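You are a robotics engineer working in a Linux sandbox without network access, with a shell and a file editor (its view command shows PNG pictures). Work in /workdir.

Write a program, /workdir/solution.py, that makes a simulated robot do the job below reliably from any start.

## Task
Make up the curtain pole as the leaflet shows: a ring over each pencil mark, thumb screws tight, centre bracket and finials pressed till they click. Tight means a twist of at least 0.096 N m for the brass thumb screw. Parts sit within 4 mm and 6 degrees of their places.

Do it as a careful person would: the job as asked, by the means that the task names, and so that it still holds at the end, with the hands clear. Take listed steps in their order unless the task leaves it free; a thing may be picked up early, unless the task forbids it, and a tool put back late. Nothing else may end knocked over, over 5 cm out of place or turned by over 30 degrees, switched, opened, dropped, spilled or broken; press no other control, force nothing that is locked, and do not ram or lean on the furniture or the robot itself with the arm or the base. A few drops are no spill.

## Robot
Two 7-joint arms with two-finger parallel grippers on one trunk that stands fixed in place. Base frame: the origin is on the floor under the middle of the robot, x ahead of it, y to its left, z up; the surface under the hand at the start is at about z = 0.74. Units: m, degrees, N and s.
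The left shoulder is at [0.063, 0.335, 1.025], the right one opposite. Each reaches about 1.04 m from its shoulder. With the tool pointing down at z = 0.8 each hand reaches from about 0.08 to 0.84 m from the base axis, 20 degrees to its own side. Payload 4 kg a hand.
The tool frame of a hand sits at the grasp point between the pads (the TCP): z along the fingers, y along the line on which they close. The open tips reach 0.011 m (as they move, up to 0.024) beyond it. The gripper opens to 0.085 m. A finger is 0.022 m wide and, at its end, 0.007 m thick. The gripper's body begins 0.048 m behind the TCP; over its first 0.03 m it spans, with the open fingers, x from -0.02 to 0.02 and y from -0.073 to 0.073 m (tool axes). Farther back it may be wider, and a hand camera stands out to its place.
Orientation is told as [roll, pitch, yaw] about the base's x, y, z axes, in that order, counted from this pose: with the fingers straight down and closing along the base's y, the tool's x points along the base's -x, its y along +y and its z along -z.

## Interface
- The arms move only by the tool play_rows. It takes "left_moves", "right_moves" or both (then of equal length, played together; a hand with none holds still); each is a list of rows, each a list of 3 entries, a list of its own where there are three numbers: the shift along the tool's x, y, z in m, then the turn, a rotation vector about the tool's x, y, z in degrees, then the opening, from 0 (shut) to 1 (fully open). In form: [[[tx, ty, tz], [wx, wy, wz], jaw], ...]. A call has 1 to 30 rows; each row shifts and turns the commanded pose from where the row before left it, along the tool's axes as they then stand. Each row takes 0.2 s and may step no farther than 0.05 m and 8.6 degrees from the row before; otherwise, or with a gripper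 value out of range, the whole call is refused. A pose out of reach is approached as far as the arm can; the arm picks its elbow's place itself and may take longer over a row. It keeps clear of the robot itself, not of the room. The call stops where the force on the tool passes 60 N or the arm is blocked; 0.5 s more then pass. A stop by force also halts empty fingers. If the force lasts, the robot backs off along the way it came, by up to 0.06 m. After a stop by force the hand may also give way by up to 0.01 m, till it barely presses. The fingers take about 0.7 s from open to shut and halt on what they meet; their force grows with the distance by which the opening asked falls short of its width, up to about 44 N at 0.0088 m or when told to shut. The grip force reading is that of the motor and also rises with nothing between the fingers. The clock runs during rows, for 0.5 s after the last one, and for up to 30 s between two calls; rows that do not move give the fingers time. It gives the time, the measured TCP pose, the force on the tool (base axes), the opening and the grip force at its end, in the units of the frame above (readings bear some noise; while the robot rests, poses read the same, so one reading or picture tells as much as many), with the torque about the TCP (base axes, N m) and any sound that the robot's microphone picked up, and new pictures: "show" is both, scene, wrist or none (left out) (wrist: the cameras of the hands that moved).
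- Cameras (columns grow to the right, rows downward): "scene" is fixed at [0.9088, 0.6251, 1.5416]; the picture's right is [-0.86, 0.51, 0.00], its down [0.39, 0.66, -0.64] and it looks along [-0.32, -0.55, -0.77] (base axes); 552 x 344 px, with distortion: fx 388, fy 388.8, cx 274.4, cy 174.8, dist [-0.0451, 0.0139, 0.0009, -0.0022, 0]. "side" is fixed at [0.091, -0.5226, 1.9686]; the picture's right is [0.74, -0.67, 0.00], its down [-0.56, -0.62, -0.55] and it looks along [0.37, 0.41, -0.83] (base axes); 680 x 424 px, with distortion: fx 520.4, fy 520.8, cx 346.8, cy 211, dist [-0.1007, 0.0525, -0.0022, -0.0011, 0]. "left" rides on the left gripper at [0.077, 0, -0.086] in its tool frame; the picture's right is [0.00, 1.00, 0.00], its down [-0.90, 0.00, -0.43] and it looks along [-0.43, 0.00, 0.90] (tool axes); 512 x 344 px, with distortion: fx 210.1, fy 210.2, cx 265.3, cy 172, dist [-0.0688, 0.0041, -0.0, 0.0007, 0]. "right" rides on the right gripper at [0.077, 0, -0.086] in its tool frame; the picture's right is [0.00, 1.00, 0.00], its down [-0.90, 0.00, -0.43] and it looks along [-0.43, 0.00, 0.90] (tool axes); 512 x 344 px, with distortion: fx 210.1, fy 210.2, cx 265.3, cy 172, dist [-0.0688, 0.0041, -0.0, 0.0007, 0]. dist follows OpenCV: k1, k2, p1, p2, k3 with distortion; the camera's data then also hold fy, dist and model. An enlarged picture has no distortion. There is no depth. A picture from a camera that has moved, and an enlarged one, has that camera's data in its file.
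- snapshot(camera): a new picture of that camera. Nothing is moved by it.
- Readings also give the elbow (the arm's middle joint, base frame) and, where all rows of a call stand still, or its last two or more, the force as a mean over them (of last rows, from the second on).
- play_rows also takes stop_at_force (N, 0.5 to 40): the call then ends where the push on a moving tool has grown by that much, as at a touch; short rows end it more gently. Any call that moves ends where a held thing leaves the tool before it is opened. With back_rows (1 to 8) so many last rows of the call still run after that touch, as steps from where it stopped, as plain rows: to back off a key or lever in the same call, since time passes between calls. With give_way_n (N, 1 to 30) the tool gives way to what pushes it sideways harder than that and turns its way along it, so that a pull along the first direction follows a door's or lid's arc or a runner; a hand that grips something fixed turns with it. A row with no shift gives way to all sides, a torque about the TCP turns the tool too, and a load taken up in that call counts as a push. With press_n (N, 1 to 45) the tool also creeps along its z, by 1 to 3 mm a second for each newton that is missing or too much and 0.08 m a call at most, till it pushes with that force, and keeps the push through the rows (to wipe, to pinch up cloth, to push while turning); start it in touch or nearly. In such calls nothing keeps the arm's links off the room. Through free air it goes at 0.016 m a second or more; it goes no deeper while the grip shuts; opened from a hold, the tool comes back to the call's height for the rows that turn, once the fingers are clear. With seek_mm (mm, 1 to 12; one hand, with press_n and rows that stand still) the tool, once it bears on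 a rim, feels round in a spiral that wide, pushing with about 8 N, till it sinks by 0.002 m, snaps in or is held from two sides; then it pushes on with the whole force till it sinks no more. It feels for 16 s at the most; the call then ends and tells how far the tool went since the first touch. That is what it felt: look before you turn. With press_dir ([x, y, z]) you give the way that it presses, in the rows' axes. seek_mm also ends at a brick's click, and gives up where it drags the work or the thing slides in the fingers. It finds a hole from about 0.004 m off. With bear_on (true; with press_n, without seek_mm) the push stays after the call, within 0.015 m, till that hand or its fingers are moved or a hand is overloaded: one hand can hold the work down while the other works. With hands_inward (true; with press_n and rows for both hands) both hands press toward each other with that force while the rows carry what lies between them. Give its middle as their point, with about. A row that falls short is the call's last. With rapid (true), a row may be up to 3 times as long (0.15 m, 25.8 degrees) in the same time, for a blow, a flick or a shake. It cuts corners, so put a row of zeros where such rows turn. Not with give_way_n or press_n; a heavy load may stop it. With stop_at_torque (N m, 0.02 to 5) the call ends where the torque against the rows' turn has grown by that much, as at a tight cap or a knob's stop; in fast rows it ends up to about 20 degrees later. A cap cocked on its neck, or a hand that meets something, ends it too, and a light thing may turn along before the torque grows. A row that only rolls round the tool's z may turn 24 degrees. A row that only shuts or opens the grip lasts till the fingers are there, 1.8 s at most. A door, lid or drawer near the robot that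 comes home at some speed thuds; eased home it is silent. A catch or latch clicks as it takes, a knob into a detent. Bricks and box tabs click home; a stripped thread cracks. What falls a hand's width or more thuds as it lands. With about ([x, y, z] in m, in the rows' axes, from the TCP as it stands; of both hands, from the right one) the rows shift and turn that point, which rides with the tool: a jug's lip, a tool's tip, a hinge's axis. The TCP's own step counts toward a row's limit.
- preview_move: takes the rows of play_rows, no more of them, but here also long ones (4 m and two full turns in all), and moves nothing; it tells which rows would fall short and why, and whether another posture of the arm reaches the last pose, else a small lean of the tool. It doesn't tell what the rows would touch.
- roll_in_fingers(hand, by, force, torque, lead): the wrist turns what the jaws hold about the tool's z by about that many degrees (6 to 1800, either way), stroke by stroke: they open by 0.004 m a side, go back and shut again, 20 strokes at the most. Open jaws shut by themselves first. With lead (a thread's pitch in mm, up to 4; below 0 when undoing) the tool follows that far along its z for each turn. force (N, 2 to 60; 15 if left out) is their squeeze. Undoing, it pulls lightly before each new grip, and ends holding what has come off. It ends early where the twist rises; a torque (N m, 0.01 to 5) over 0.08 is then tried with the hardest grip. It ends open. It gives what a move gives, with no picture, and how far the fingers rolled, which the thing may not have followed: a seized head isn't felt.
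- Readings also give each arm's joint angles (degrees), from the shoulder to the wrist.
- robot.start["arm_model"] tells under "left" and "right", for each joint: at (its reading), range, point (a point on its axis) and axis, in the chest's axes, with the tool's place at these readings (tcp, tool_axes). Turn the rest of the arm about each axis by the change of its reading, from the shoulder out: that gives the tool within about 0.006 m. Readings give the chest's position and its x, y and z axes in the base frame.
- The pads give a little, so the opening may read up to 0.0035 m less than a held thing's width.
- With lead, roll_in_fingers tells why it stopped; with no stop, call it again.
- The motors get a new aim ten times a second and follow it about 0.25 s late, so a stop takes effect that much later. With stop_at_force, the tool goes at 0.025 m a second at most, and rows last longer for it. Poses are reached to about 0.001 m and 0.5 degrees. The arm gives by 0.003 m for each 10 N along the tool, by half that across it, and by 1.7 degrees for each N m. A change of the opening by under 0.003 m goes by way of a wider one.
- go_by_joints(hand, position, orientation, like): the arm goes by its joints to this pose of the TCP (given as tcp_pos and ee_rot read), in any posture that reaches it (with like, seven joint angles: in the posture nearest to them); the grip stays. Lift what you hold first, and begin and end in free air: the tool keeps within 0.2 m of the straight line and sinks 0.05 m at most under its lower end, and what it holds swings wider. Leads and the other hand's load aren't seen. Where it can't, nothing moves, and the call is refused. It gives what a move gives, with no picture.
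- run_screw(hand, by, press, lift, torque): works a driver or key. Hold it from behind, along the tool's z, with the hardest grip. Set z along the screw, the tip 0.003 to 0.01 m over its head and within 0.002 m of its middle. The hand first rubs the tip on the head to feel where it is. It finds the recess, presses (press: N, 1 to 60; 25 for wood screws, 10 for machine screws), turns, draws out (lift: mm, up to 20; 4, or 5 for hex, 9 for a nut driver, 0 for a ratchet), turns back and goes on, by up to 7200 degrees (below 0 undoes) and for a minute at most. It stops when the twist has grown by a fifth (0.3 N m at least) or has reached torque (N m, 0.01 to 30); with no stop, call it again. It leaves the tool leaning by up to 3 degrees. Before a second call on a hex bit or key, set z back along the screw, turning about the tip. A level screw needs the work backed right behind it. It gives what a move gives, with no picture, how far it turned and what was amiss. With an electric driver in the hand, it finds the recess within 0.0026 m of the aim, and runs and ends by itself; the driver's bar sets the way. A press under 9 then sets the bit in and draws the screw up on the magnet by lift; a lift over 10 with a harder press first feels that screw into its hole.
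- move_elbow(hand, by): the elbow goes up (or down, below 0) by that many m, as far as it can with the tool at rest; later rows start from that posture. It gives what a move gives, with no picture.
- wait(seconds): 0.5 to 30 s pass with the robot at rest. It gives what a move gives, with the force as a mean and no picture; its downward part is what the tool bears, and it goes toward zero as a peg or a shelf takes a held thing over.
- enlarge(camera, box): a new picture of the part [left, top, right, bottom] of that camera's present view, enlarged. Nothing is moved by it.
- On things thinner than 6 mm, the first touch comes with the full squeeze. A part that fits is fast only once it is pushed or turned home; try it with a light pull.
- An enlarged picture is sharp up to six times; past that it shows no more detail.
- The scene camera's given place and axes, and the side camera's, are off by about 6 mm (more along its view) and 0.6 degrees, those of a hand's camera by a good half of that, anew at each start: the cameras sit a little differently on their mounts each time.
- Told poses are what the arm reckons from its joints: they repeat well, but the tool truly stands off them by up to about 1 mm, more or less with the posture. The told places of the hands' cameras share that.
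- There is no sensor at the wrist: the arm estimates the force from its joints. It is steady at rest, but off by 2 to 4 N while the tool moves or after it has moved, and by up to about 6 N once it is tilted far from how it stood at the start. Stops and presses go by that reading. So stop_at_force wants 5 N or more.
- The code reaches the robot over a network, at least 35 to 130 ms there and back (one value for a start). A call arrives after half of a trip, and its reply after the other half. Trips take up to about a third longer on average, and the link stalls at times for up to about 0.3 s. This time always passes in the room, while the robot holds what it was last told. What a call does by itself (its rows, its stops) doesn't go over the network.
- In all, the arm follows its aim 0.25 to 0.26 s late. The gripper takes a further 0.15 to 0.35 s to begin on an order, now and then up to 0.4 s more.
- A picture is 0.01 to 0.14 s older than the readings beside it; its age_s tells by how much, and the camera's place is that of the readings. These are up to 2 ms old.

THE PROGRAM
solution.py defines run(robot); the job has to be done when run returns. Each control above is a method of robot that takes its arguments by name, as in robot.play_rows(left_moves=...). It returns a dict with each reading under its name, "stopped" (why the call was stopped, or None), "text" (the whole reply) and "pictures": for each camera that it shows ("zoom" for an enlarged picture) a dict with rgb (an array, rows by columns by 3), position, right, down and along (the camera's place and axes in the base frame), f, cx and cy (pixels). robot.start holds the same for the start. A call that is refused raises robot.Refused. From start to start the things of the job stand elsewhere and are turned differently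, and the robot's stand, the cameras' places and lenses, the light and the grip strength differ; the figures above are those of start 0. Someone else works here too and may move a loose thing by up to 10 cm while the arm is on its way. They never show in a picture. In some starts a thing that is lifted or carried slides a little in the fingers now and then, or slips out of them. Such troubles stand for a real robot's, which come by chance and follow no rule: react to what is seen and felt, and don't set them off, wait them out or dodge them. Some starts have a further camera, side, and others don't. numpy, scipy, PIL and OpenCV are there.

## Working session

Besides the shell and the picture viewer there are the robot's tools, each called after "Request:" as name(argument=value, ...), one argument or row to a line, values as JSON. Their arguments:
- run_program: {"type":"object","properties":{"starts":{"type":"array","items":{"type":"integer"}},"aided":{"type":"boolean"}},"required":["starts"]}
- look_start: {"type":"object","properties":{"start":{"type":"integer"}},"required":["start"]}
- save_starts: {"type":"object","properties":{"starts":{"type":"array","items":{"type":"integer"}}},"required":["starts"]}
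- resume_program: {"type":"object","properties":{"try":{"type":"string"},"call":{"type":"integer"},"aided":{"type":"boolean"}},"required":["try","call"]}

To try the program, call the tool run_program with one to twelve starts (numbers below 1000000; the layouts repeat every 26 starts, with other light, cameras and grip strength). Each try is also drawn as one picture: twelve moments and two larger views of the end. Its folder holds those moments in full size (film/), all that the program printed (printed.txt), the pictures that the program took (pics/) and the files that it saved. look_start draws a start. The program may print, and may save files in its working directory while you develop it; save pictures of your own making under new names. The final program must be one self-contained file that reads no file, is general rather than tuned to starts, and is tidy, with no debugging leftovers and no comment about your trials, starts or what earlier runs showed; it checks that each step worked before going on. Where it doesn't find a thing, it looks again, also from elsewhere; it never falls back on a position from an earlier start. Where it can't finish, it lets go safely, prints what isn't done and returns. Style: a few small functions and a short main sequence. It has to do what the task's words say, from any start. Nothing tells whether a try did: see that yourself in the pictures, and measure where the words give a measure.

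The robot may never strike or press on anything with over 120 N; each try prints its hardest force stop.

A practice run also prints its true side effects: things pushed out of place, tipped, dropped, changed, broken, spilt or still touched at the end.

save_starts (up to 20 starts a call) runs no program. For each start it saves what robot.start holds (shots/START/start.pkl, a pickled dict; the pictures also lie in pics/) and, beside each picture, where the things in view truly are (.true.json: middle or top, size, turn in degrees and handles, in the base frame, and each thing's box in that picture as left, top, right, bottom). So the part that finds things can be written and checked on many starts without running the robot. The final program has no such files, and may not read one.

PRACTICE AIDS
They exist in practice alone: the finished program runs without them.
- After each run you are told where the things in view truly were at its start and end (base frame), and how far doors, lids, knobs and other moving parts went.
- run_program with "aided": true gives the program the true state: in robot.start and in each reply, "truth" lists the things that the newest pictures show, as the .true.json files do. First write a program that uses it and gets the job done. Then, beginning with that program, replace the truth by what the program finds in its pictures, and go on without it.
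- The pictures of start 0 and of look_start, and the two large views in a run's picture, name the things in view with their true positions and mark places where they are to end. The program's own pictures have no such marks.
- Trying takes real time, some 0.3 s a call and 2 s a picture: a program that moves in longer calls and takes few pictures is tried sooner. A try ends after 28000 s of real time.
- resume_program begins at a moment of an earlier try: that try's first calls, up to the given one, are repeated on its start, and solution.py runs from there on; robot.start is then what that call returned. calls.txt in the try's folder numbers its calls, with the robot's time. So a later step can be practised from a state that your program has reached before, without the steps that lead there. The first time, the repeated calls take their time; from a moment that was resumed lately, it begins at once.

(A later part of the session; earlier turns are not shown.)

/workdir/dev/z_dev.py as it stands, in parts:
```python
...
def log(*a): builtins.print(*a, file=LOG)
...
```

View /workdir/runs/029_start130/film.png

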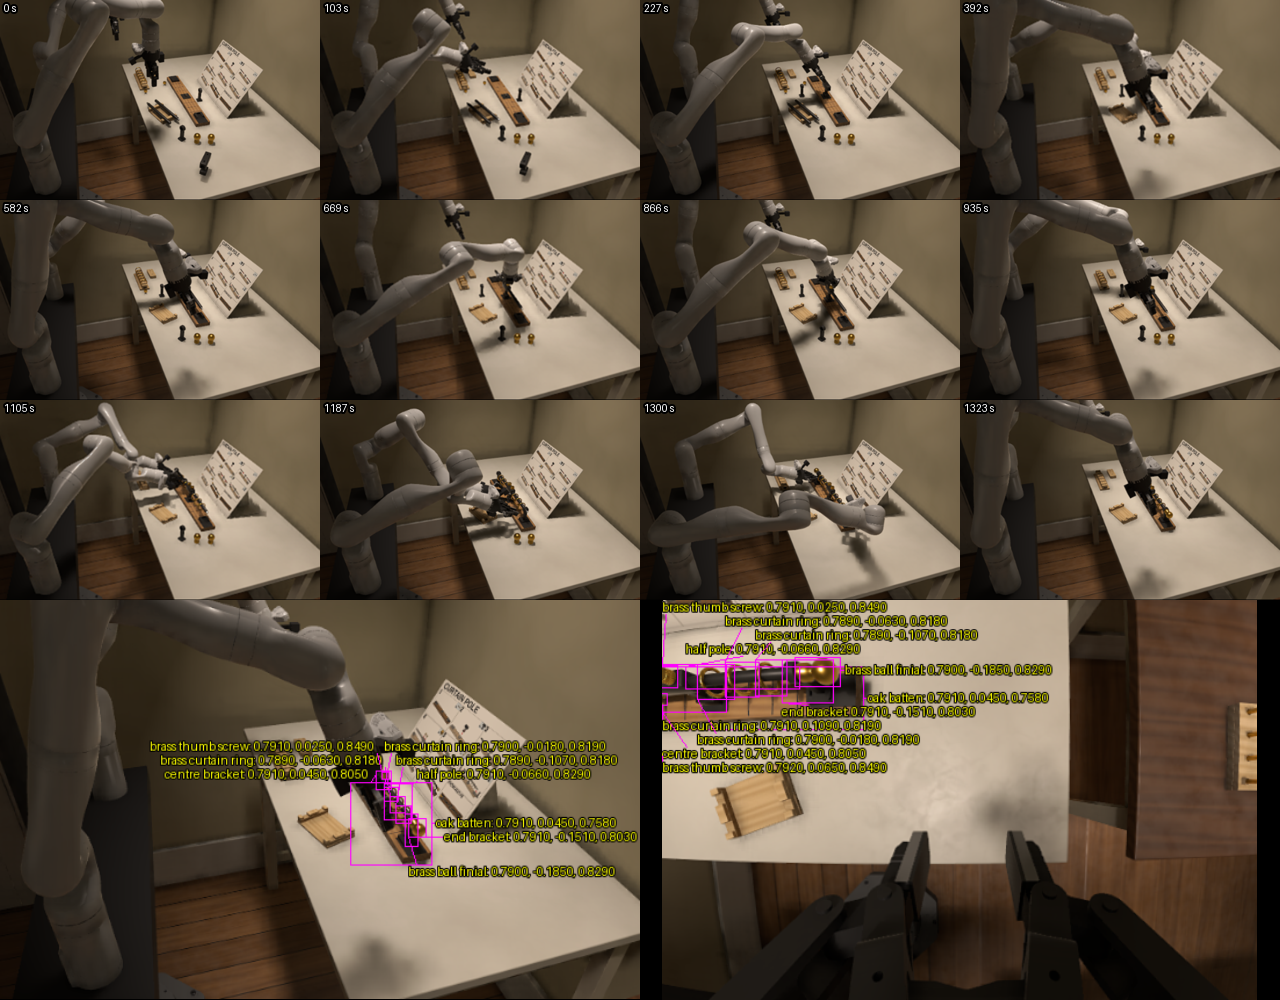

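```bash
cd /workdir/runs; cat > /workdir/dev/sec.sh <<'EOF'
#!/bin/bash
# usage: sec.sh run step  -- the log of one step, condensed
awk -v s="$2" '/^STEP/{on=($2==s)} on' /workdir/runs/$1/log.txt | grep -v "^STATE" | sed -E "s/np.float64//g; s/ +at \[.*//; s/  +/ /g; s/\[ /[/g; s/'p0*([0-9]+)'/\1/g; s/thumb screw/screw/; s/stopped \((left|right) hand\)://"
EOF
chmod +x ../dev/sec.sh; ../dev/sec.sh 029_start130 6 | grep -vE "pl [lr](1|2) \[|pl r1[01] " | sed -E 's/TRUE batten (\[[^]]*\] [-0-9.]*).*/TRUE \1/' | cut -c1-150 | tail -62
```

```text
 #416 620.3 go r0 [0.7578 0.0528 0.99] [-0.1 45.1 -105.6] F [-1.5 0.1 3.0] g 0.0196 20.0 [3, 62, -44, 41, 2, 56, 57] 
 #417 621.3 go r0 [0.7779 0.0528 0.9302] [0.0 45.1 -105.6] F [-2.0 -0.7 2.1] g 0.0196 20.4 [3, 68, -44, 39, 2, 54, 60] 
 fit screw [418] d=[-0.19 -0.24 0.09] r=[0.06 0.37 0.05] q=0.95 n=88
 fit screw [418] d=[0.1 -0.25 -0.02] r=[0.23 -1.5 0.19] q=1.00 n=87
 fit batten [419] d=[2.2 1.13 -0.08] r=[0. -0. 0.29] q=0.95 n=143
 fit screw [421] d=[-0.29 0.33 0.35] r=[-0.08 0.22 -0.07] q=0.99 n=83
 fit screw [421] d=[-1.28 0.24 1.46] r=[-0.26 1.02 -0.22] q=0.99 n=83
 fit batten [422] d=[0.35 0.08 -0.11] r=[-0. -0. 0.08] q=0.99 n=151
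 #426 626.8 pl r7 {'stop_at_force': 5} [0.7782 0.0553 0.8813] [0.1 44.2 -105.5] F [-2.2 1.1 2.3] g 0.0196 20.2 stopped in row 6 (right hand): the forc
 screw rests at -0.8170173778506984
 #427 628.9 pl r7 [0.7724 0.0592 0.8809] [-0.4 44.5 -146.3] F [-4.2 -1.8 4.9] g 0.0196 20.7 
 #429 631.6 pl r3 [0.7366 0.0347 0.9226] [-0.8 44.5 -146.7] F [-1.7 1.3 1.0] g 0.0276 0.1 
 #430 635.1 go r0 [0.7693 0.0265 0.9249] [0.0 35.1 -110.4] F [-2.3 -0.7 2.3] g 0.0276 0.0 [10, 62, -23, 39, -8, 58, 56] 
 fit batten [432] d=[-0.48 0.64 0.1 ] r=[0. 0. -0.16] q=0.99 n=278
 fit screw [433] d=[0.11 -1.2 -0. ] r=[0. -0. -0.] q=0.87 n=117
 #434 637.5 pl r3 [0.781 0.0581 0.876] [0.0 35.1 -110.3] F [-1.2 -1.0 1.2] g 0.0336 0.0 
 fit screw [435] d=[-0.03 -0.26 -0. ] r=[0. -0. 0.] q=1.00 n=139
 fit screw [451] d=[0.34 -3.62 -0. ] r=[0. -0. -0.] q=1.00 n=117
 fit screw [467] d=[1.46 -4.74 -0. ] r=[0. 0. -0.] q=1.00 n=110
 fit screw [483] d=[0.69 -4.1 -0. ] r=[0. 0. 0.] q=0.99 n=116
 fit screw [500] d=[0.5 -4.79 -0. ] r=[0. 0. 0.] q=1.00 n=106
 fit screw [518] d=[-0.48 -4.59 -0. ] r=[0. -0. 0.] q=1.00 n=116
 fit screw [536] d=[0.56 -4.36 -0. ] r=[0. 0. 0.] q=1.00 n=111
 #543 837.2 pl r6 [0.7803 0.0322 0.8768] [0.1 35.1 -139.1] F [-0.9 0.7 2.5] g 0.0276 0.0 
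 fit screw [544] d=[1.23 -3.1 -0. ] r=[0. 0. -0.] q=1.00 n=122
 #549 842.0 pl r3 [0.7796 0.033 0.8765] [-0.3 35.1 -161.9] F [-4.5 5.3 2.7] g 0.0196 20.2 
 #550 845.0 pl r4 [0.7821 0.0289 0.8765] [0.0 35.0 -139.2] F [-3.6 -1.3 0.2] g 0.0276 0.0 
 fit screw [551] d=[0.37 -0.71 -0. ] r=[0. -0. 0.] q=0.99 n=139
 flute 166 0
 TRUE [0.787, 0.055, 0.758] -90.0
 #558 850.6 pl r3 [0.7802 0.0325 0.8769] [-0.3 35.2 -161.6] F [-2.8 3.8 1.9] g 0.0196 20.9 
 #559 853.0 pl r4 [0.7812 0.0297 0.8758] [-0.1 35.1 -139.4] F [-1.7 -0.3 1.4] g 0.0284 0.0 
 fit screw [560] d=[-0.14 -0.82 -0. ] r=[0. -0. -0.] q=1.00 n=138
 flute 183 0
 TRUE [0.786, 0.054, 0.758] -90.0
 #565 857.2 pl r3 [0.7795 0.0316 0.8762] [-0.5 35.1 -162.0] F [-1.7 4.7 1.8] g 0.0196 21.1 
 #566 859.8 pl r4 [0.7813 0.0294 0.8763] [0.1 35.2 -139.3] F [-0.6 -1.2 0.4] g 0.0284 0.0 
 fit screw [567] d=[-0.2 -0.69 -0. ] r=[0. -0. -0.] q=0.99 n=140
 flute 158 0
 TRUE [0.786, 0.054, 0.758] -90.0
 #572 864.5 pl r3 [0.7801 0.0297 0.876] [-0.3 35.4 -162.0] F [0.2 2.9 2.5] g 0.0196 20.8 
 #573 866.3 pl r4 [0.7811 0.0274 0.8767] [0.4 35.2 -138.9] F [-1.9 -1.9 1.7] g 0.0276 0.1 
 fit screw [574] d=[1.35 -1.66 -0. ] r=[0. 0. -0.] q=1.00 n=124
 flute 169 0
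 TRUE [0.787, 0.052, 0.758] -90.0
 #579 870.4 pl r3 [0.7815 0.0293 0.8759] [-0.3 34.9 -161.4] F [-4.8 1.9 2.0] g 0.0196 20.5 
 #580 873.1 pl r4 [0.7836 0.0257 0.8767] [-0.3 35.1 -139.3] F [-3.1 -1.1 1.2] g 0.0276 0.1 
 fit screw [581] d=[0.44 -0.58 -0. ] r=[0. -0. 0.] q=0.99 n=139
 flute 272 0
 TRUE [0.788, 0.051, 0.758] -90.0
 #585 876.5 pl r3 [0.7834 0.0262 0.8768] [-0.2 35.0 -161.7] F [-4.6 3.2 3.8] g 0.0196 20.5 
 #586 879.0 pl r4 [0.7842 0.0255 0.877] [-0.1 35.2 -139.4] F [-0.3 0.4 2.2] g 0.0284 0.0 
 fit screw [587] d=[2.48 -2.79 -0. ] r=[0. 0. 0.] q=1.00 n=116
 flute 69 1
 TRUE [0.791, 0.048, 0.758] -90.0
 #592 883.6 pl r3 [0.7847 0.0251 0.8757] [-0.4 35.2 -161.8] F [-2.2 3.4 3.8] g 0.0196 21.1 
 #593 885.9 pl r4 [0.7852 0.0239 0.8761] [-0.4 34.9 -139.4] F [-2.1 -0.2 -0.2] g 0.0276 0.0 
 fit screw [594] d=[0.78 -1.23 -0. ] r=[0. -0. -0.] q=1.00 n=117
 flute 349 2
 TRUE [0.791, 0.047, 0.758] -90.0
 #596 888.0 pl r3 [0.7605 -0.0001 0.9251] [-0.4 34.9 -139.4] F [-1.7 -0.3 2.5] g 0.0276 0.1 
 TRUE [0.791, 0.047, 0.758] -90.0
```

```bash
cd /workdir/runs; ../dev/sec.sh 029_start138 6 | sed -E 's/TRUE batten (\[[^]]*\] [-0-9.]*).*screw.,( \[[^]]*\]).*/TRUE \1 \2/' > /tmp/s.txt; grep -n -E "PLAN|TROUBLE|left the|rests at" /tmp/s.txt | cut -c1-200; grep -B9 -m1 "^TROUBLE" /tmp/s.txt | cut -c1-170; echo ...; awk '/^TROUBLE/{n++} n==1' /tmp/s.txt | grep -E "fit screw|screw 0|rests|stop_at" | tail -16 | cut -c1-150; echo ...; awk '/^TROUBLE/{n++} n==2' /tmp/s.txt | grep -E "flute" | tr -d '\n' | sed 's/ flute//g'; tail -4 /tmp/s.txt | cut -c1-150
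```

```text
2: PLAN screw right grip 5 36.2 RELAY
21: PLAN screw right grip 4 7.0 direct
34: #391 619.3 go r0 [0.58 -0.3767 0.9902] [-0.3 -34.8 89.9] F [2.7 0.5 -0.1] g 0.0 21.3 [-30, 40, -13, 70, -25, 84, -65]  the held thing left the tool; the commanded pose is now the measured one {'st
35:TROUBLE right screw  the held thing left the tool; the commanded pose is now the measured one ['fit_screw:1642', 'start_screw:1552', 'fetch:1375', 'carry:1324', 'travel:773', '<genexpr>:773']
102: PLAN screw right grip 5 35.0 RELAY
123: PLAN screw right grip 4 7.0 direct
150: screw rests at 0.3903224168985975
201:TROUBLE right screw the thumb screw is not in its hole ['fit_screw:1642', 'tighten_screw:1621', 'see_knob:1596']
525:TROUBLE right screw the thumb screw does not get tight ['fit_screw:1642', 'tighten_screw:1638']
 #383 612.0 pl r1 [0.6001 -0.4162 0.8259] [-0.2 -35.0 90.0] F [2.36 0.01 1.74] g 0.0343 0.0 
 #384 613.3 pl r4 [0.6004 -0.3755 0.7679] [-0.1 -35.0 90.5] F [1.5 -0.2 1.0] g 0.0343 0.1 
 fit screw [385] d=[0.37 0.72 0.05] r=[0. 0. -0.72] q=0.95 n=162
 #386 614.2 pl r1 [0.6003 -0.376 0.7682] [-0.2 -35.0 90.0] F [1.7 -0.5 0.4] g 0.0343 0.0 
 #387 615.4 pl r1 [0.6003 -0.376 0.7682] [-0.2 -35.0 90.0] F [1.84 -0.16 0.38] g 0.0196 28.5 
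 fit screw [388] d=[0.17 -0.7 0.01] r=[0. -0. 0.66] q=0.98 n=91
 #389 616.8 pl r4 [0.5998 -0.3765 0.8279] [-0.1 -34.9 90.0] F [2.3 -0.9 -0.5] g 0.0196 28.8 
 #390 618.4 go r0 [0.5799 -0.3769 0.9904] [-0.2 -34.7 89.9] F [1.9 0.1 -0.6] g 0.0 17.3 [-30, 40, -13, 70, -24, 84, -65] {'heard': 'thud'}
 #391 619.3 go r0 [0.58 -0.3767 0.9902] [-0.3 -34.8 89.9] F [2.7 0.5 -0.1] g 0.0 21.3 [-30, 40, -13, 70, -25, 84, -65]  the held thing left the tool; the commanded pose i
TROUBLE right screw  the held thing left the tool; the commanded pose is now the measured one ['fit_screw:1642', 'start_screw:1552', 'fetch:1375', 'carry:1324', 'travel:7
...
 fit screw [431] d=[-0.23 -0.18 0.4 ] r=[0.39 0.57 0.22] q=0.97 n=86
 #433 717.9 pl r4 {'stop_at_force': 6} [0.6009 -0.3471 0.7684] [-0.1 -30.3 -90.6] F [1.1 -1.5 3.4] g 0.0196 29.0 
 fit screw [439] d=[-0.25 0.76 0.02] r=[0. -0. -1.69] q=1.00 n=111
 fit screw [442] d=[0.31 0.26 0.04] r=[0. -0. 0.69] q=0.97 n=163
 fit screw [448] d=[0.99 -0.25 0.01] r=[0. 0. -0.3] q=0.99 n=90
 fit screw [453] d=[-0.02 -0.35 -0.23] r=[0.12 -0.08 -0.01] q=0.97 n=73
 fit screw [453] d=[0.17 -0.33 -0.33] r=[0.52 -0.78 -0.04] q=0.99 n=72
 fit screw [456] d=[-0.05 -0.28 -0.28] r=[0.09 -0.1 -0. ] q=0.99 n=73
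 fit screw [456] d=[0.18 -0.26 -0.41] r=[0.41 -0.83 -0.03] q=0.99 n=74
 #459 755.0 pl r7 {'stop_at_force': 5} [0.787 -0.0046 0.8711] [0.7 55.4 -103.0] F [2.8 0.6 2.0] g 0.0196 28.6 stopped in row 7 (right hand): the force
 screw rests at 0.3903224168985975
 fit screw [466] d=[-0.28 -0.4 -0. ] r=[0. -0. -0.] q=0.90 n=111
 fit screw [468] d=[-0.09 -0. -0. ] r=[0. 0. 0.] q=0.96 n=140
 fit screw [481] d=[-2.24 -1.37 -0. ] r=[-0. -0. 0.] q=0.97 n=139
 fit screw [495] d=[-5.64 -2.96 -0. ] r=[0. -0. 0.] q=0.96 n=139
 fit screw [509] d=[2.29 -1.09 0. ] r=[0. 0. -0.] q=0.24 n=80
...
 192 0 183 0 184 0 182 0 176 0 177 0 176 0 182 0 169 0 187 0 178 0 180 0 189 0 168 0 181 0 197 0 182 0 183 0 189 0 187 0 191 0 182 0 185 0 181 0 182 0 185 0 183 0 173 0 169 0 178 0 TRUE [0.766, 0.024, 0.758] -93.0  [0.0, -20.0, 111.0]
 #768 1116.2 pl r3 [0.7275 -0.012 0.9243] [0.2 35.2 -155.2] F [-0.2 0.3 2.3] g 0.0275 0.0 
TROUBLE right screw the thumb screw does not get tight ['fit_screw:1642', 'tighten_screw:1638']
END real 1227 calls 768 pics 158
```

```bash
cd /workdir/runs; ../dev/sec.sh 029_start134 3 | awk '/^TROUBLE/{n++} n==0' | cut -c1-165 | tail -32
```

```text
 fit half pole [133] d=[0.2 -0.29 0.03] r=[0.02 0.03 0.05] q=0.90 n=132
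 fit half pole [133] d=[0.37 -0.29 -0.04] r=[0.11 -0.24 0.08] q=0.90 n=132
 fit batten [134] d=[-0.42 -0.22 0.02] r=[0. 0. -0.] q=1.00 n=326
 #135 240.9 pl l1 [0.786 0.1771 0.8439] [-10.2 14.7 88.4] F [-0.4 0.2 -0.5] g 0.0155 42.8 
 fit half pole [136] d=[0.02 -0.07 0.15] r=[-0.04 -0.06 0.19] q=0.94 n=130
 fit half pole [136] d=[-0.19 -0.14 1.04] r=[-0.01 0.5 0.26] q=0.92 n=130
 fit batten [137] d=[0.12 0.11 -0.04] r=[0. 0. 0.01] q=1.00 n=325
 #138 242.0 pl l1 [0.7855 0.1785 0.8423] [-9.8 15.1 89.0] F [0.5 0.1 -0.7] g 0.0155 42.9 
 #139 242.8 pl l1 [0.786 0.1781 0.8449] [-9.9 15.1 89.0] F [0.4 -0.5 -0.5] g 0.0155 42.5 
 #140 243.6 pl l1 [0.7858 0.177 0.844] [-10.2 14.7 88.9] F [0.8 -0.4 -0.3] g 0.0155 42.7 
 #141 244.5 pl l1 [0.7855 0.1787 0.8434] [-10.6 15.1 88.3] F [0.9 0.0 -0.6] g 0.0155 42.8 
 #142 247.2 pl l10 {'stop_at_force': 8} [0.7867 0.1341 0.842] [-9.9 14.3 88.7] F [-1.5 3.0 -3.6] g 0.0155 42.6 
 fit batten [143] d=[-1.8 -12.7 -0.04] r=[-0. 0. 0.09] q=1.00 n=260
 fit half pole [144] d=[-0.09 0. 0.34] r=[-0.02 -0.27 0.06] q=0.95 n=76
 fit half pole [144] d=[-0.31 -0.04 1.22] r=[0.01 -0.97 0.04] q=0.95 n=77
 #145 249.2 pl l5 [0.7841 0.1649 0.8443] [-10.1 15.1 88.7] F [0.5 0.6 -0.7] g 0.0155 42.7 
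 fit half pole [146] d=[-0.3 -0.1 0.21] r=[0. -0.16 0.03] q=0.93 n=132
 fit half pole [146] d=[-0.78 -0.14 1.6 ] r=[0.05 0.96 0.07] q=0.95 n=130
 fit batten [147] d=[-0.52 0.34 0.01] r=[0. 0. 0.] q=1.00 n=323
 #148 250.3 pl l1 [0.7838 0.1652 0.8438] [-10.1 15.1 88.7] F [0.6 0.8 -0.5] g 0.0155 43.0 
 fit half pole [149] d=[0.49 -0.11 0.17] r=[0.01 0.23 0. ] q=0.94 n=133
 fit half pole [149] d=[0.1 -0.14 1.62] r=[0.07 1.29 0.04] q=0.94 n=131
 fit batten [150] d=[-0.07 0.03 0.03] r=[0. 0. -0.] q=1.00 n=324
 #151 251.5 pl l1 [0.783 0.1657 0.8444] [-10.1 15.1 89.3] F [0.3 0.1 -1.2] g 0.0155 42.4 
 #152 253.9 pl l9 {'stop_at_force': 8} [0.7843 0.1213 0.8423] [-10.0 14.7 89.5] F [1.3 1.3 -3.2] g 0.0155 42.6 
 fit batten [153] d=[-0.56 -0.03 -0.03] r=[-0. 0. 0.02] q=0.67 n=224
 fit half pole [154] d=[-0.08 -0.01 0.31] r=[0. -0.22 -0.01] q=0.96 n=56
 fit half pole [154] d=[-0.24 -0.02 0.86] r=[0.02 -1.2 -0.03] q=0.98 n=56
 #155 255.4 pl l1 [0.7847 0.1203 0.8442] [-10.1 15.4 88.9] F [0.58 1.01 -1.28] g 0.0244 0.1 
 #156 256.6 pl l3 [0.7737 0.1359 0.8997] [-10.0 15.4 89.0] F [-0.7 -0.1 -0.5] g 0.0244 0.0 
 fit batten [157] d=[-0.52 -1.13 -0.03] r=[0. 0. -0.01] q=0.55 n=276
 fit half pole [158] d=[0.08 0. 0.01] r=[-0. 0. -0.01] q=0.39 n=142
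```

```bash
cd /workdir/dev; ls -la; wc -l *.py; cat build.sh; cat sec.sh; cat off.sh
```

```text
total 228
drwxr-xr-x 2 agent agent  4096 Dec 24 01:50 .
drwxr-xr-x 8 agent agent  4096 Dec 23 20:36 ..
-rw-r--r-- 1 agent agent  1919 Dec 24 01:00 a_geom.py
-rw-r--r-- 1 agent agent  3099 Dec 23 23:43 b_kin.py
-rwxr-xr-x 1 agent agent   434 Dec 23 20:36 build.sh
-rw-r--r-- 1 agent agent  3651 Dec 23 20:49 c_shape.py
-rw-r--r-- 1 agent agent   600 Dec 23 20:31 cal_009_start0.pkl
-rw-r--r-- 1 agent agent   600 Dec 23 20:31 cal_009_start21.pkl
-rw-r--r-- 1 agent agent  9328 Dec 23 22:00 d_see.py
-rw-r--r-- 1 agent agent  6734 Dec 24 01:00 e_parts.py
-rw-r--r-- 1 agent agent 14715 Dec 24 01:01 f_arm.py
-rw-r--r-- 1 agent agent  2415 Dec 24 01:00 g_find.py
-rw-r--r-- 1 agent agent 10726 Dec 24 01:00 g_survey.py
-rw-r--r-- 1 agent agent 12137 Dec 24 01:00 h_hold.py
-rw-r--r-- 1 agent agent 16241 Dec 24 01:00 i_steps.py
-rw-r--r-- 1 agent agent   908 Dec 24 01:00 k_main.py
-rw-r--r-- 1 agent agent  1499 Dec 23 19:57 lib0.py
-rw-r--r-- 1 agent agent  1006 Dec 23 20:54 m_1.py
-rw-r--r-- 1 agent agent  1407 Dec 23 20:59 m_2.py
-rw-r--r-- 1 agent agent  1714 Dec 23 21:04 m_3.py
-rw-r--r-- 1 agent agent   303 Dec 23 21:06 m_3a.py
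-rw-r--r-- 1 agent agent  1111 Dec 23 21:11 m_4.py
-rw-r--r-- 1 agent agent  1183 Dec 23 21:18 m_5.py
-rw-r--r-- 1 agent agent  1692 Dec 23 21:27 m_6.py
-rw-r--r-- 1 agent agent  2174 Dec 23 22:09 m_7.py
-rw-r--r-- 1 agent agent   785 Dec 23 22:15 m_8.py
-rw-r--r-- 1 agent agent   423 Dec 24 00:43 m_9.py
-rw-r--r-- 1 agent agent  1102 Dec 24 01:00 m_full.py
-rw-r--r-- 1 agent agent   533 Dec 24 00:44 m_survey.py
-rw-r--r-- 1 agent agent  1028 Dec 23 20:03 mont.py
-rwxr-xr-x 1 agent agent   199 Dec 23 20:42 off.sh
-rwxr-xr-x 1 agent agent   299 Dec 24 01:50 sec.sh
-rw-r--r-- 1 agent agent   385 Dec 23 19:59 truth.py
-rw-r--r-- 1 agent agent   705 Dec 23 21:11 v.py
-rw-r--r-- 1 agent agent  2837 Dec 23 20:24 x_util.py
-rw-r--r-- 1 agent agent  2193 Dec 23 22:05 y_draw.py
-rw-r--r-- 1 agent agent  3368 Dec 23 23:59 y_mock.py
-rw-r--r-- 1 agent agent  1387 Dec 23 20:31 y_off.py
-rw-r--r-- 1 agent agent  2002 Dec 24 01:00 y_seq.txt
-rw-r--r-- 1 agent agent  2313 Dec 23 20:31 y_shape.py
-rw-r--r-- 1 agent agent  1327 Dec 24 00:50 y_survey.txt
-rw-r--r-- 1 agent agent  8387 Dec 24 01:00 z_dev.py
    78 a_geom.py
    64 b_kin.py
    74 c_shape.py
   188 d_see.py
   135 e_parts.py
   323 f_arm.py
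    59 g_find.py
   199 g_survey.py
   276 h_hold.py
   366 i_steps.py
    19 k_main.py
    31 lib0.py
    25 m_1.py
    27 m_2.py
    33 m_3.py
     6 m_3a.py
    19 m_4.py
    20 m_5.py
    24 m_6.py
    37 m_7.py
    15 m_8.py
     7 m_9.py
    22 m_full.py
    15 m_survey.py
    17 mont.py
     8 truth.py
    13 v.py
    49 x_util.py
    34 y_draw.py
    50 y_mock.py
    21 y_off.py
    38 y_shape.py
   112 z_dev.py
  2404 total
#!/bin/bash
# usage: build.sh main.py [state.pkl]
cd /workdir/dev
cat [a-k]_*.py z_dev.py > /workdir/solution.py
if [ -n "$2" ]; then python3 -c "
import base64,zlib,sys,pickle
b=open('$2','rb').read(); print('STATE=%r'%base64.b64encode(zlib.compress(b)).decode()); print('resume at call',pickle.loads(b)['calls'],file=sys.stderr)" >> /workdir/solution.py; fi
cat $1 >> /workdir/solution.py
python3 -m py_compile /workdir/solution.py
#!/bin/bash
# usage: sec.sh run step  -- the log of one step, condensed
awk -v s="$2" '/^STEP/{on=($2==s)} on' /workdir/runs/$1/log.txt | grep -v "^STATE" | sed -E "s/np.float64//g; s/ +at \[.*//; s/  +/ /g; s/\[ /[/g; s/'p0*([0-9]+)'/\1/g; s/thumb screw/screw/; s/stopped \((left|right) hand\)://"
#!/bin/bash
# usage: off.sh script.py [extra files]  -- runs script after the library
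cd /workdir/dev; s=$1; shift
cat [a-k]_*.py y_mock.py y_draw.py $s > /tmp/off_$$.py; python3 /tmp/off_$$.py "$@"
```

```bash
cd /workdir/dev; cat a_geom.py b_kin.py c_shape.py
```

```text
import collections
import copy
import functools
import itertools

import cv2
import numpy as np
from scipy import ndimage
from scipy.spatial import ConvexHull
from scipy.spatial.distance import cdist
from scipy.spatial.transform import Rotation

# ---------------------------------------------------------------- poses (4 x 4 matrices, metres and degrees)

X, Y, Z = np.eye(3)
TOOL_DOWN = np.diag([-1.0, 1.0, -1.0])
inv = np.linalg.inv


def unit(v):
    return v / np.maximum(np.linalg.norm(v, axis=-1, keepdims=True), 1e-12)


def pose(p=(0, 0, 0), R=np.eye(3)):
    T = np.eye(4)
    T[:3, :3], T[:3, 3] = R, p
    return T


def shift(x=0.0, y=0.0, z=0.0):
    return pose((x, y, z))


def turn(axis, degrees):
    return pose(R=Rotation.from_rotvec(np.asarray(axis) * degrees, degrees=True).as_matrix())


def twist(v):
    """Pose from a shift (m) and a rotation vector (rad)."""
    return pose(v[:3], Rotation.from_rotvec(v[3:]).as_matrix())


def apply(T, points):
    return np.asarray(points) @ T[:3, :3].T + T[:3, 3]


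def standing(x, y, z, yaw=0.0):
    return shift(x, y, z) @ turn(Z, yaw)


def yaw_of(T):
    return np.degrees(np.arctan2(T[1, 0], T[0, 0]))


def rotvec(R):
    return Rotation.from_matrix(R[:3, :3]).as_rotvec(degrees=True)


def apart(A, B):
    """Distance and angle between two poses."""
    return np.linalg.norm(A[:3, 3] - B[:3, 3]), np.linalg.norm(rotvec(inv(A) @ B))


def angle(u, v):
    return np.degrees(np.arccos(np.clip(unit(u) @ unit(v), -1, 1)))


def between(A, B, s):
    """The pose a share s of the straight way from A to B."""
    R = A[:3, :3] @ Rotation.from_rotvec(s * rotvec(inv(A) @ B), degrees=True).as_matrix()
    return pose(A[:3, 3] + s * (B[:3, 3] - A[:3, 3]), R)


def leaning(heading, lean):
    """Tool orientation: camera uppermost, fingers leaning from straight down toward a heading."""
    return turn(Z, heading) @ turn(Y, -lean) @ turn(X, 180)


# ---------------------------------------------------------------- arm kinematics

UPPER_ARM, FOREARM, WRIST_TO_TCP = 0.4207, 0.3143, 0.3095
JOINT_LOW = np.array([-175, -126, -175, 2, -175, -117, -175.0])
JOINT_HIGH = np.array([175, 126, 175, 145, 175, 117, 175.0])
JOINT_SIGNS = {"left": np.array([-1, 1, 1, 1, 1, 1, 1]), "right": np.array([1, 1, -1, 1, -1, 1, -1])}
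SHOULDERS = {"left": np.array([0.06, 0.33, 1.025]), "right": np.array([0.06, -0.33, 1.025])}
OUTWARD = {"left": 1, "right": -1}
SWIVELS = np.arange(-40.0, 81.0, 10.0)


def _spin(axis, a):
    R = np.zeros(a.shape + (3, 3))
    i, j = (axis + 1) % 3, (axis + 2) % 3
    R[..., axis, axis] = 1
    R[..., i, i] = R[..., j, j] = np.cos(a)
    R[..., j, i], R[..., i, j] = np.sin(a), -np.sin(a)
    return R


def forward(side, joints):
    """Elbows, wrists and tool poses for an array of joint angles."""
    a = np.radians(joints) * JOINT_SIGNS[side]
    R = _spin(2, a[..., 0]) @ _spin(1, a[..., 1])
    elbow = SHOULDERS[side] + UPPER_ARM * R[..., 2]
    R = R @ _spin(2, a[..., 2]) @ _spin(1, a[..., 3])
    wrist = elbow + FOREARM * R[..., 2]
    R = R @ _spin(2, a[..., 4]) @ _spin(1, a[..., 5]) @ _spin(2, a[..., 6] + np.pi)
    T = np.zeros(R.shape[:-2] + (4, 4))
    T[..., :3, :3], T[..., :3, 3], T[..., 3, 3] = R, wrist + WRIST_TO_TCP * R[..., 2], 1
    return elbow, wrist, T


def postures(side, T):
    """Joint angles that reach T, for each swivel of the elbow and either bend of the wrist, and their strain."""
    wrist = T[:3, 3] - WRIST_TO_TCP * T[:3, 2] - SHOULDERS[side]
    d = np.linalg.norm(wrist)
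    line = wrist / d
    along = min((UPPER_ARM ** 2 - FOREARM ** 2 + d * d) / (2 * d), UPPER_ARM - 1e-6)
    up = unit(Z - line * line[2])
    out = OUTWARD[side] * np.cross(up, line)
    s = np.radians(SWIVELS)[:, None]
    elbow = along * line + np.sqrt(UPPER_ARM ** 2 - along ** 2) * (np.cos(s) * up + np.sin(s) * out)
    a1, a2 = np.arctan2(elbow[:, 1], elbow[:, 0]), np.arccos(elbow[:, 2] / UPPER_ARM)
    R = _spin(2, a1) @ _spin(1, a2)
    fore = np.einsum("nji,nj->ni", R, unit(wrist - elbow))
    a3, a4 = np.arctan2(fore[:, 1], fore[:, 0]), np.arccos(np.clip(fore[:, 2], -1, 1))
    M = np.swapaxes(R @ _spin(2, a3) @ _spin(1, a4), 1, 2) @ T[:3, :3] @ np.diag([-1.0, -1, 1])
    a5, a6 = np.arctan2(M[:, 1, 2], M[:, 0, 2]), np.arccos(np.clip(M[:, 2, 2], -1, 1))
    a7 = np.arctan2(M[:, 2, 1], -M[:, 2, 0])
    a = np.vstack([np.c_[a1, a2, a3, a4, a5, a6, a7], np.c_[a1, a2, a3, a4, a5 + np.pi, -a6, a7 + np.pi]])
    joints = (np.degrees(a) * JOINT_SIGNS[side] + 180) % 360 - 180
    margin = np.minimum(joints - JOINT_LOW, JOINT_HIGH - joints)
    strain = (np.clip(1 - margin / [40, 25, 40, 35, 50, 25, 60], 0, None) ** 2).sum(1) * 3
    strain += (np.tile(SWIVELS - 15, 2) / 60) ** 2 + (np.clip(np.abs(joints[:, 2]) - 50, 0, None) / 60) ** 2
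    strain += 4 * np.clip(1 - joints[:, 5] / 25, 0, 1.2) ** 2
    strain[(margin < [5, 5, 5, 8, 8, 5, 12]).any(1) | (d > UPPER_ARM + FOREARM - 0.004)] = np.inf
    return joints, strain


def strain_at(side, T):
    return postures(side, T)[1].min()


# ---------------------------------------------------------------- shapes
# A solid is a cloud of points that stands for its convex hull.

def box(centre, size, round_off=0.0):
    """Box, given in mm."""
    corners = np.array(list(itertools.product((-0.5, 0.5), repeat=3))) * (np.array(size) - 2 * round_off)
    if round_off:
        corners = (corners[:, None] + ball((0, 0, 0), round_off, 150) * 1000).reshape(-1, 3)
    return (corners + centre) / 1000


def ball(centre, radius, count=1500):
    k = np.arange(count) + 0.5
    z, a = 1 - 2 * k / count, k * np.pi * (3 - np.sqrt(5))
    return (np.c_[np.sqrt(1 - z * z) * np.cos(a), np.sqrt(1 - z * z) * np.sin(a), z] * radius + centre) / 1000


def lathe(centre, axis, *profile):
    """Solid of revolution about a coordinate axis, from (place along the axis, radius) pairs in mm."""
    a = np.linspace(0, 2 * np.pi, 64, endpoint=False)[:, None]
    rim = np.cos(a) * np.roll(axis, 1) + np.sin(a) * np.roll(axis, 2)
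    return (np.vstack([at * axis + radius * rim for at, radius in profile]) + centre) / 1000


def bar(start, end, radius, width):
    """A flat link of the gripper: round-ended in the y-z plane, of this width along x (metres)."""
    a = np.linspace(0, 2 * np.pi, 8, endpoint=False)
    rim = np.c_[np.cos(a), np.sin(a)] * radius
    flat = np.vstack([start + rim, end + rim])
    return np.vstack([np.c_[np.full(len(flat), x), flat] for x in (-width / 2, width / 2)])


def tip_reach(gap):
    """How far the finger tips reach beyond the TCP at this opening."""
    return np.sqrt(0.0575 ** 2 - (gap / 2 - 0.0055) ** 2) - 0.033


def finger_links(gap):
    """(start, end, radius, width) of the links of the finger on the +y side."""
    y, tip = gap / 2, tip_reach(gap)
    knuckle = np.array([y + 0.0257, tip - 0.051])
    swing = 0.8 * (1 - gap / 0.085)
    crank = np.array([0.0306 + 0.0317 * np.cos(swing - 0.12), -0.0835 + 0.0317 * np.sin(swing - 0.12)])
    return [(np.array([y + 0.0037, tip - 0.0035]), np.array([y + 0.0037, tip - 0.034]), 0.0037, 0.022),
            (np.array([y + 0.009, tip - 0.013]), np.array([y + 0.009, tip - 0.043]), 0.005, 0.018),
            (np.array([y + 0.008, tip - 0.044]), knuckle, 0.007, 0.028),
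            (np.array([y + 0.008, tip - 0.045]), np.array([0.0132, -0.0775]), 0.007, 0.039),
            (knuckle, crank, 0.007, 0.028),
            (crank, np.array([0.0306, -0.0835]), 0.008, 0.028)]


def hand_solids(gap):
    links = [bar(*link) for link in finger_links(gap)]
    pad = box((0, 500 * gap + 3.5, 1000 * tip_reach(gap) - 18.75), (22, 7, 37.5))
    fingers = [pad] + links[1:]
    return fingers + [s * (1, -1, 1) for s in fingers] + [box((0, 0, -100), (62, 80, 72))]


@functools.lru_cache(None)
def hand_balls(gap):
    """The gripper, its camera and the wrist as balls (x, y, z, radius) in the tool frame."""
    balls = [(x, gap / 2 + 0.0035, tip_reach(gap), 0.0) for x in (-0.011, 0.011)]
    for start, end, radius, width in finger_links(gap):
        along = np.linspace(start, end, int(np.linalg.norm(end - start) / (1.6 * radius)) + 2)
        across = np.linspace(radius - width / 2, width / 2 - radius, max(2, int(width / (1.7 * radius))))
        balls += [(x, y, z, radius) for x in across for y, z in along]
    balls += [(x, -y, z, r) for x, y, z, r in balls]
    balls += [(x, y, -0.082, 0.02) for x in (-0.012, 0.012) for y in (-0.02, 0.02)]
    balls += [(0, 0, z, 0.046) for z in np.arange(-0.115, -0.32, -0.03)]
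    balls += [(0.083, y, -0.098, 0.024) for y in (-0.008, 0.008)] + [(0.05, 0, -0.115, 0.02)]
    balls += [(0.056, y, -0.17, 0.026) for y in (-0.025, 0.025)]
    return np.array(balls)
```

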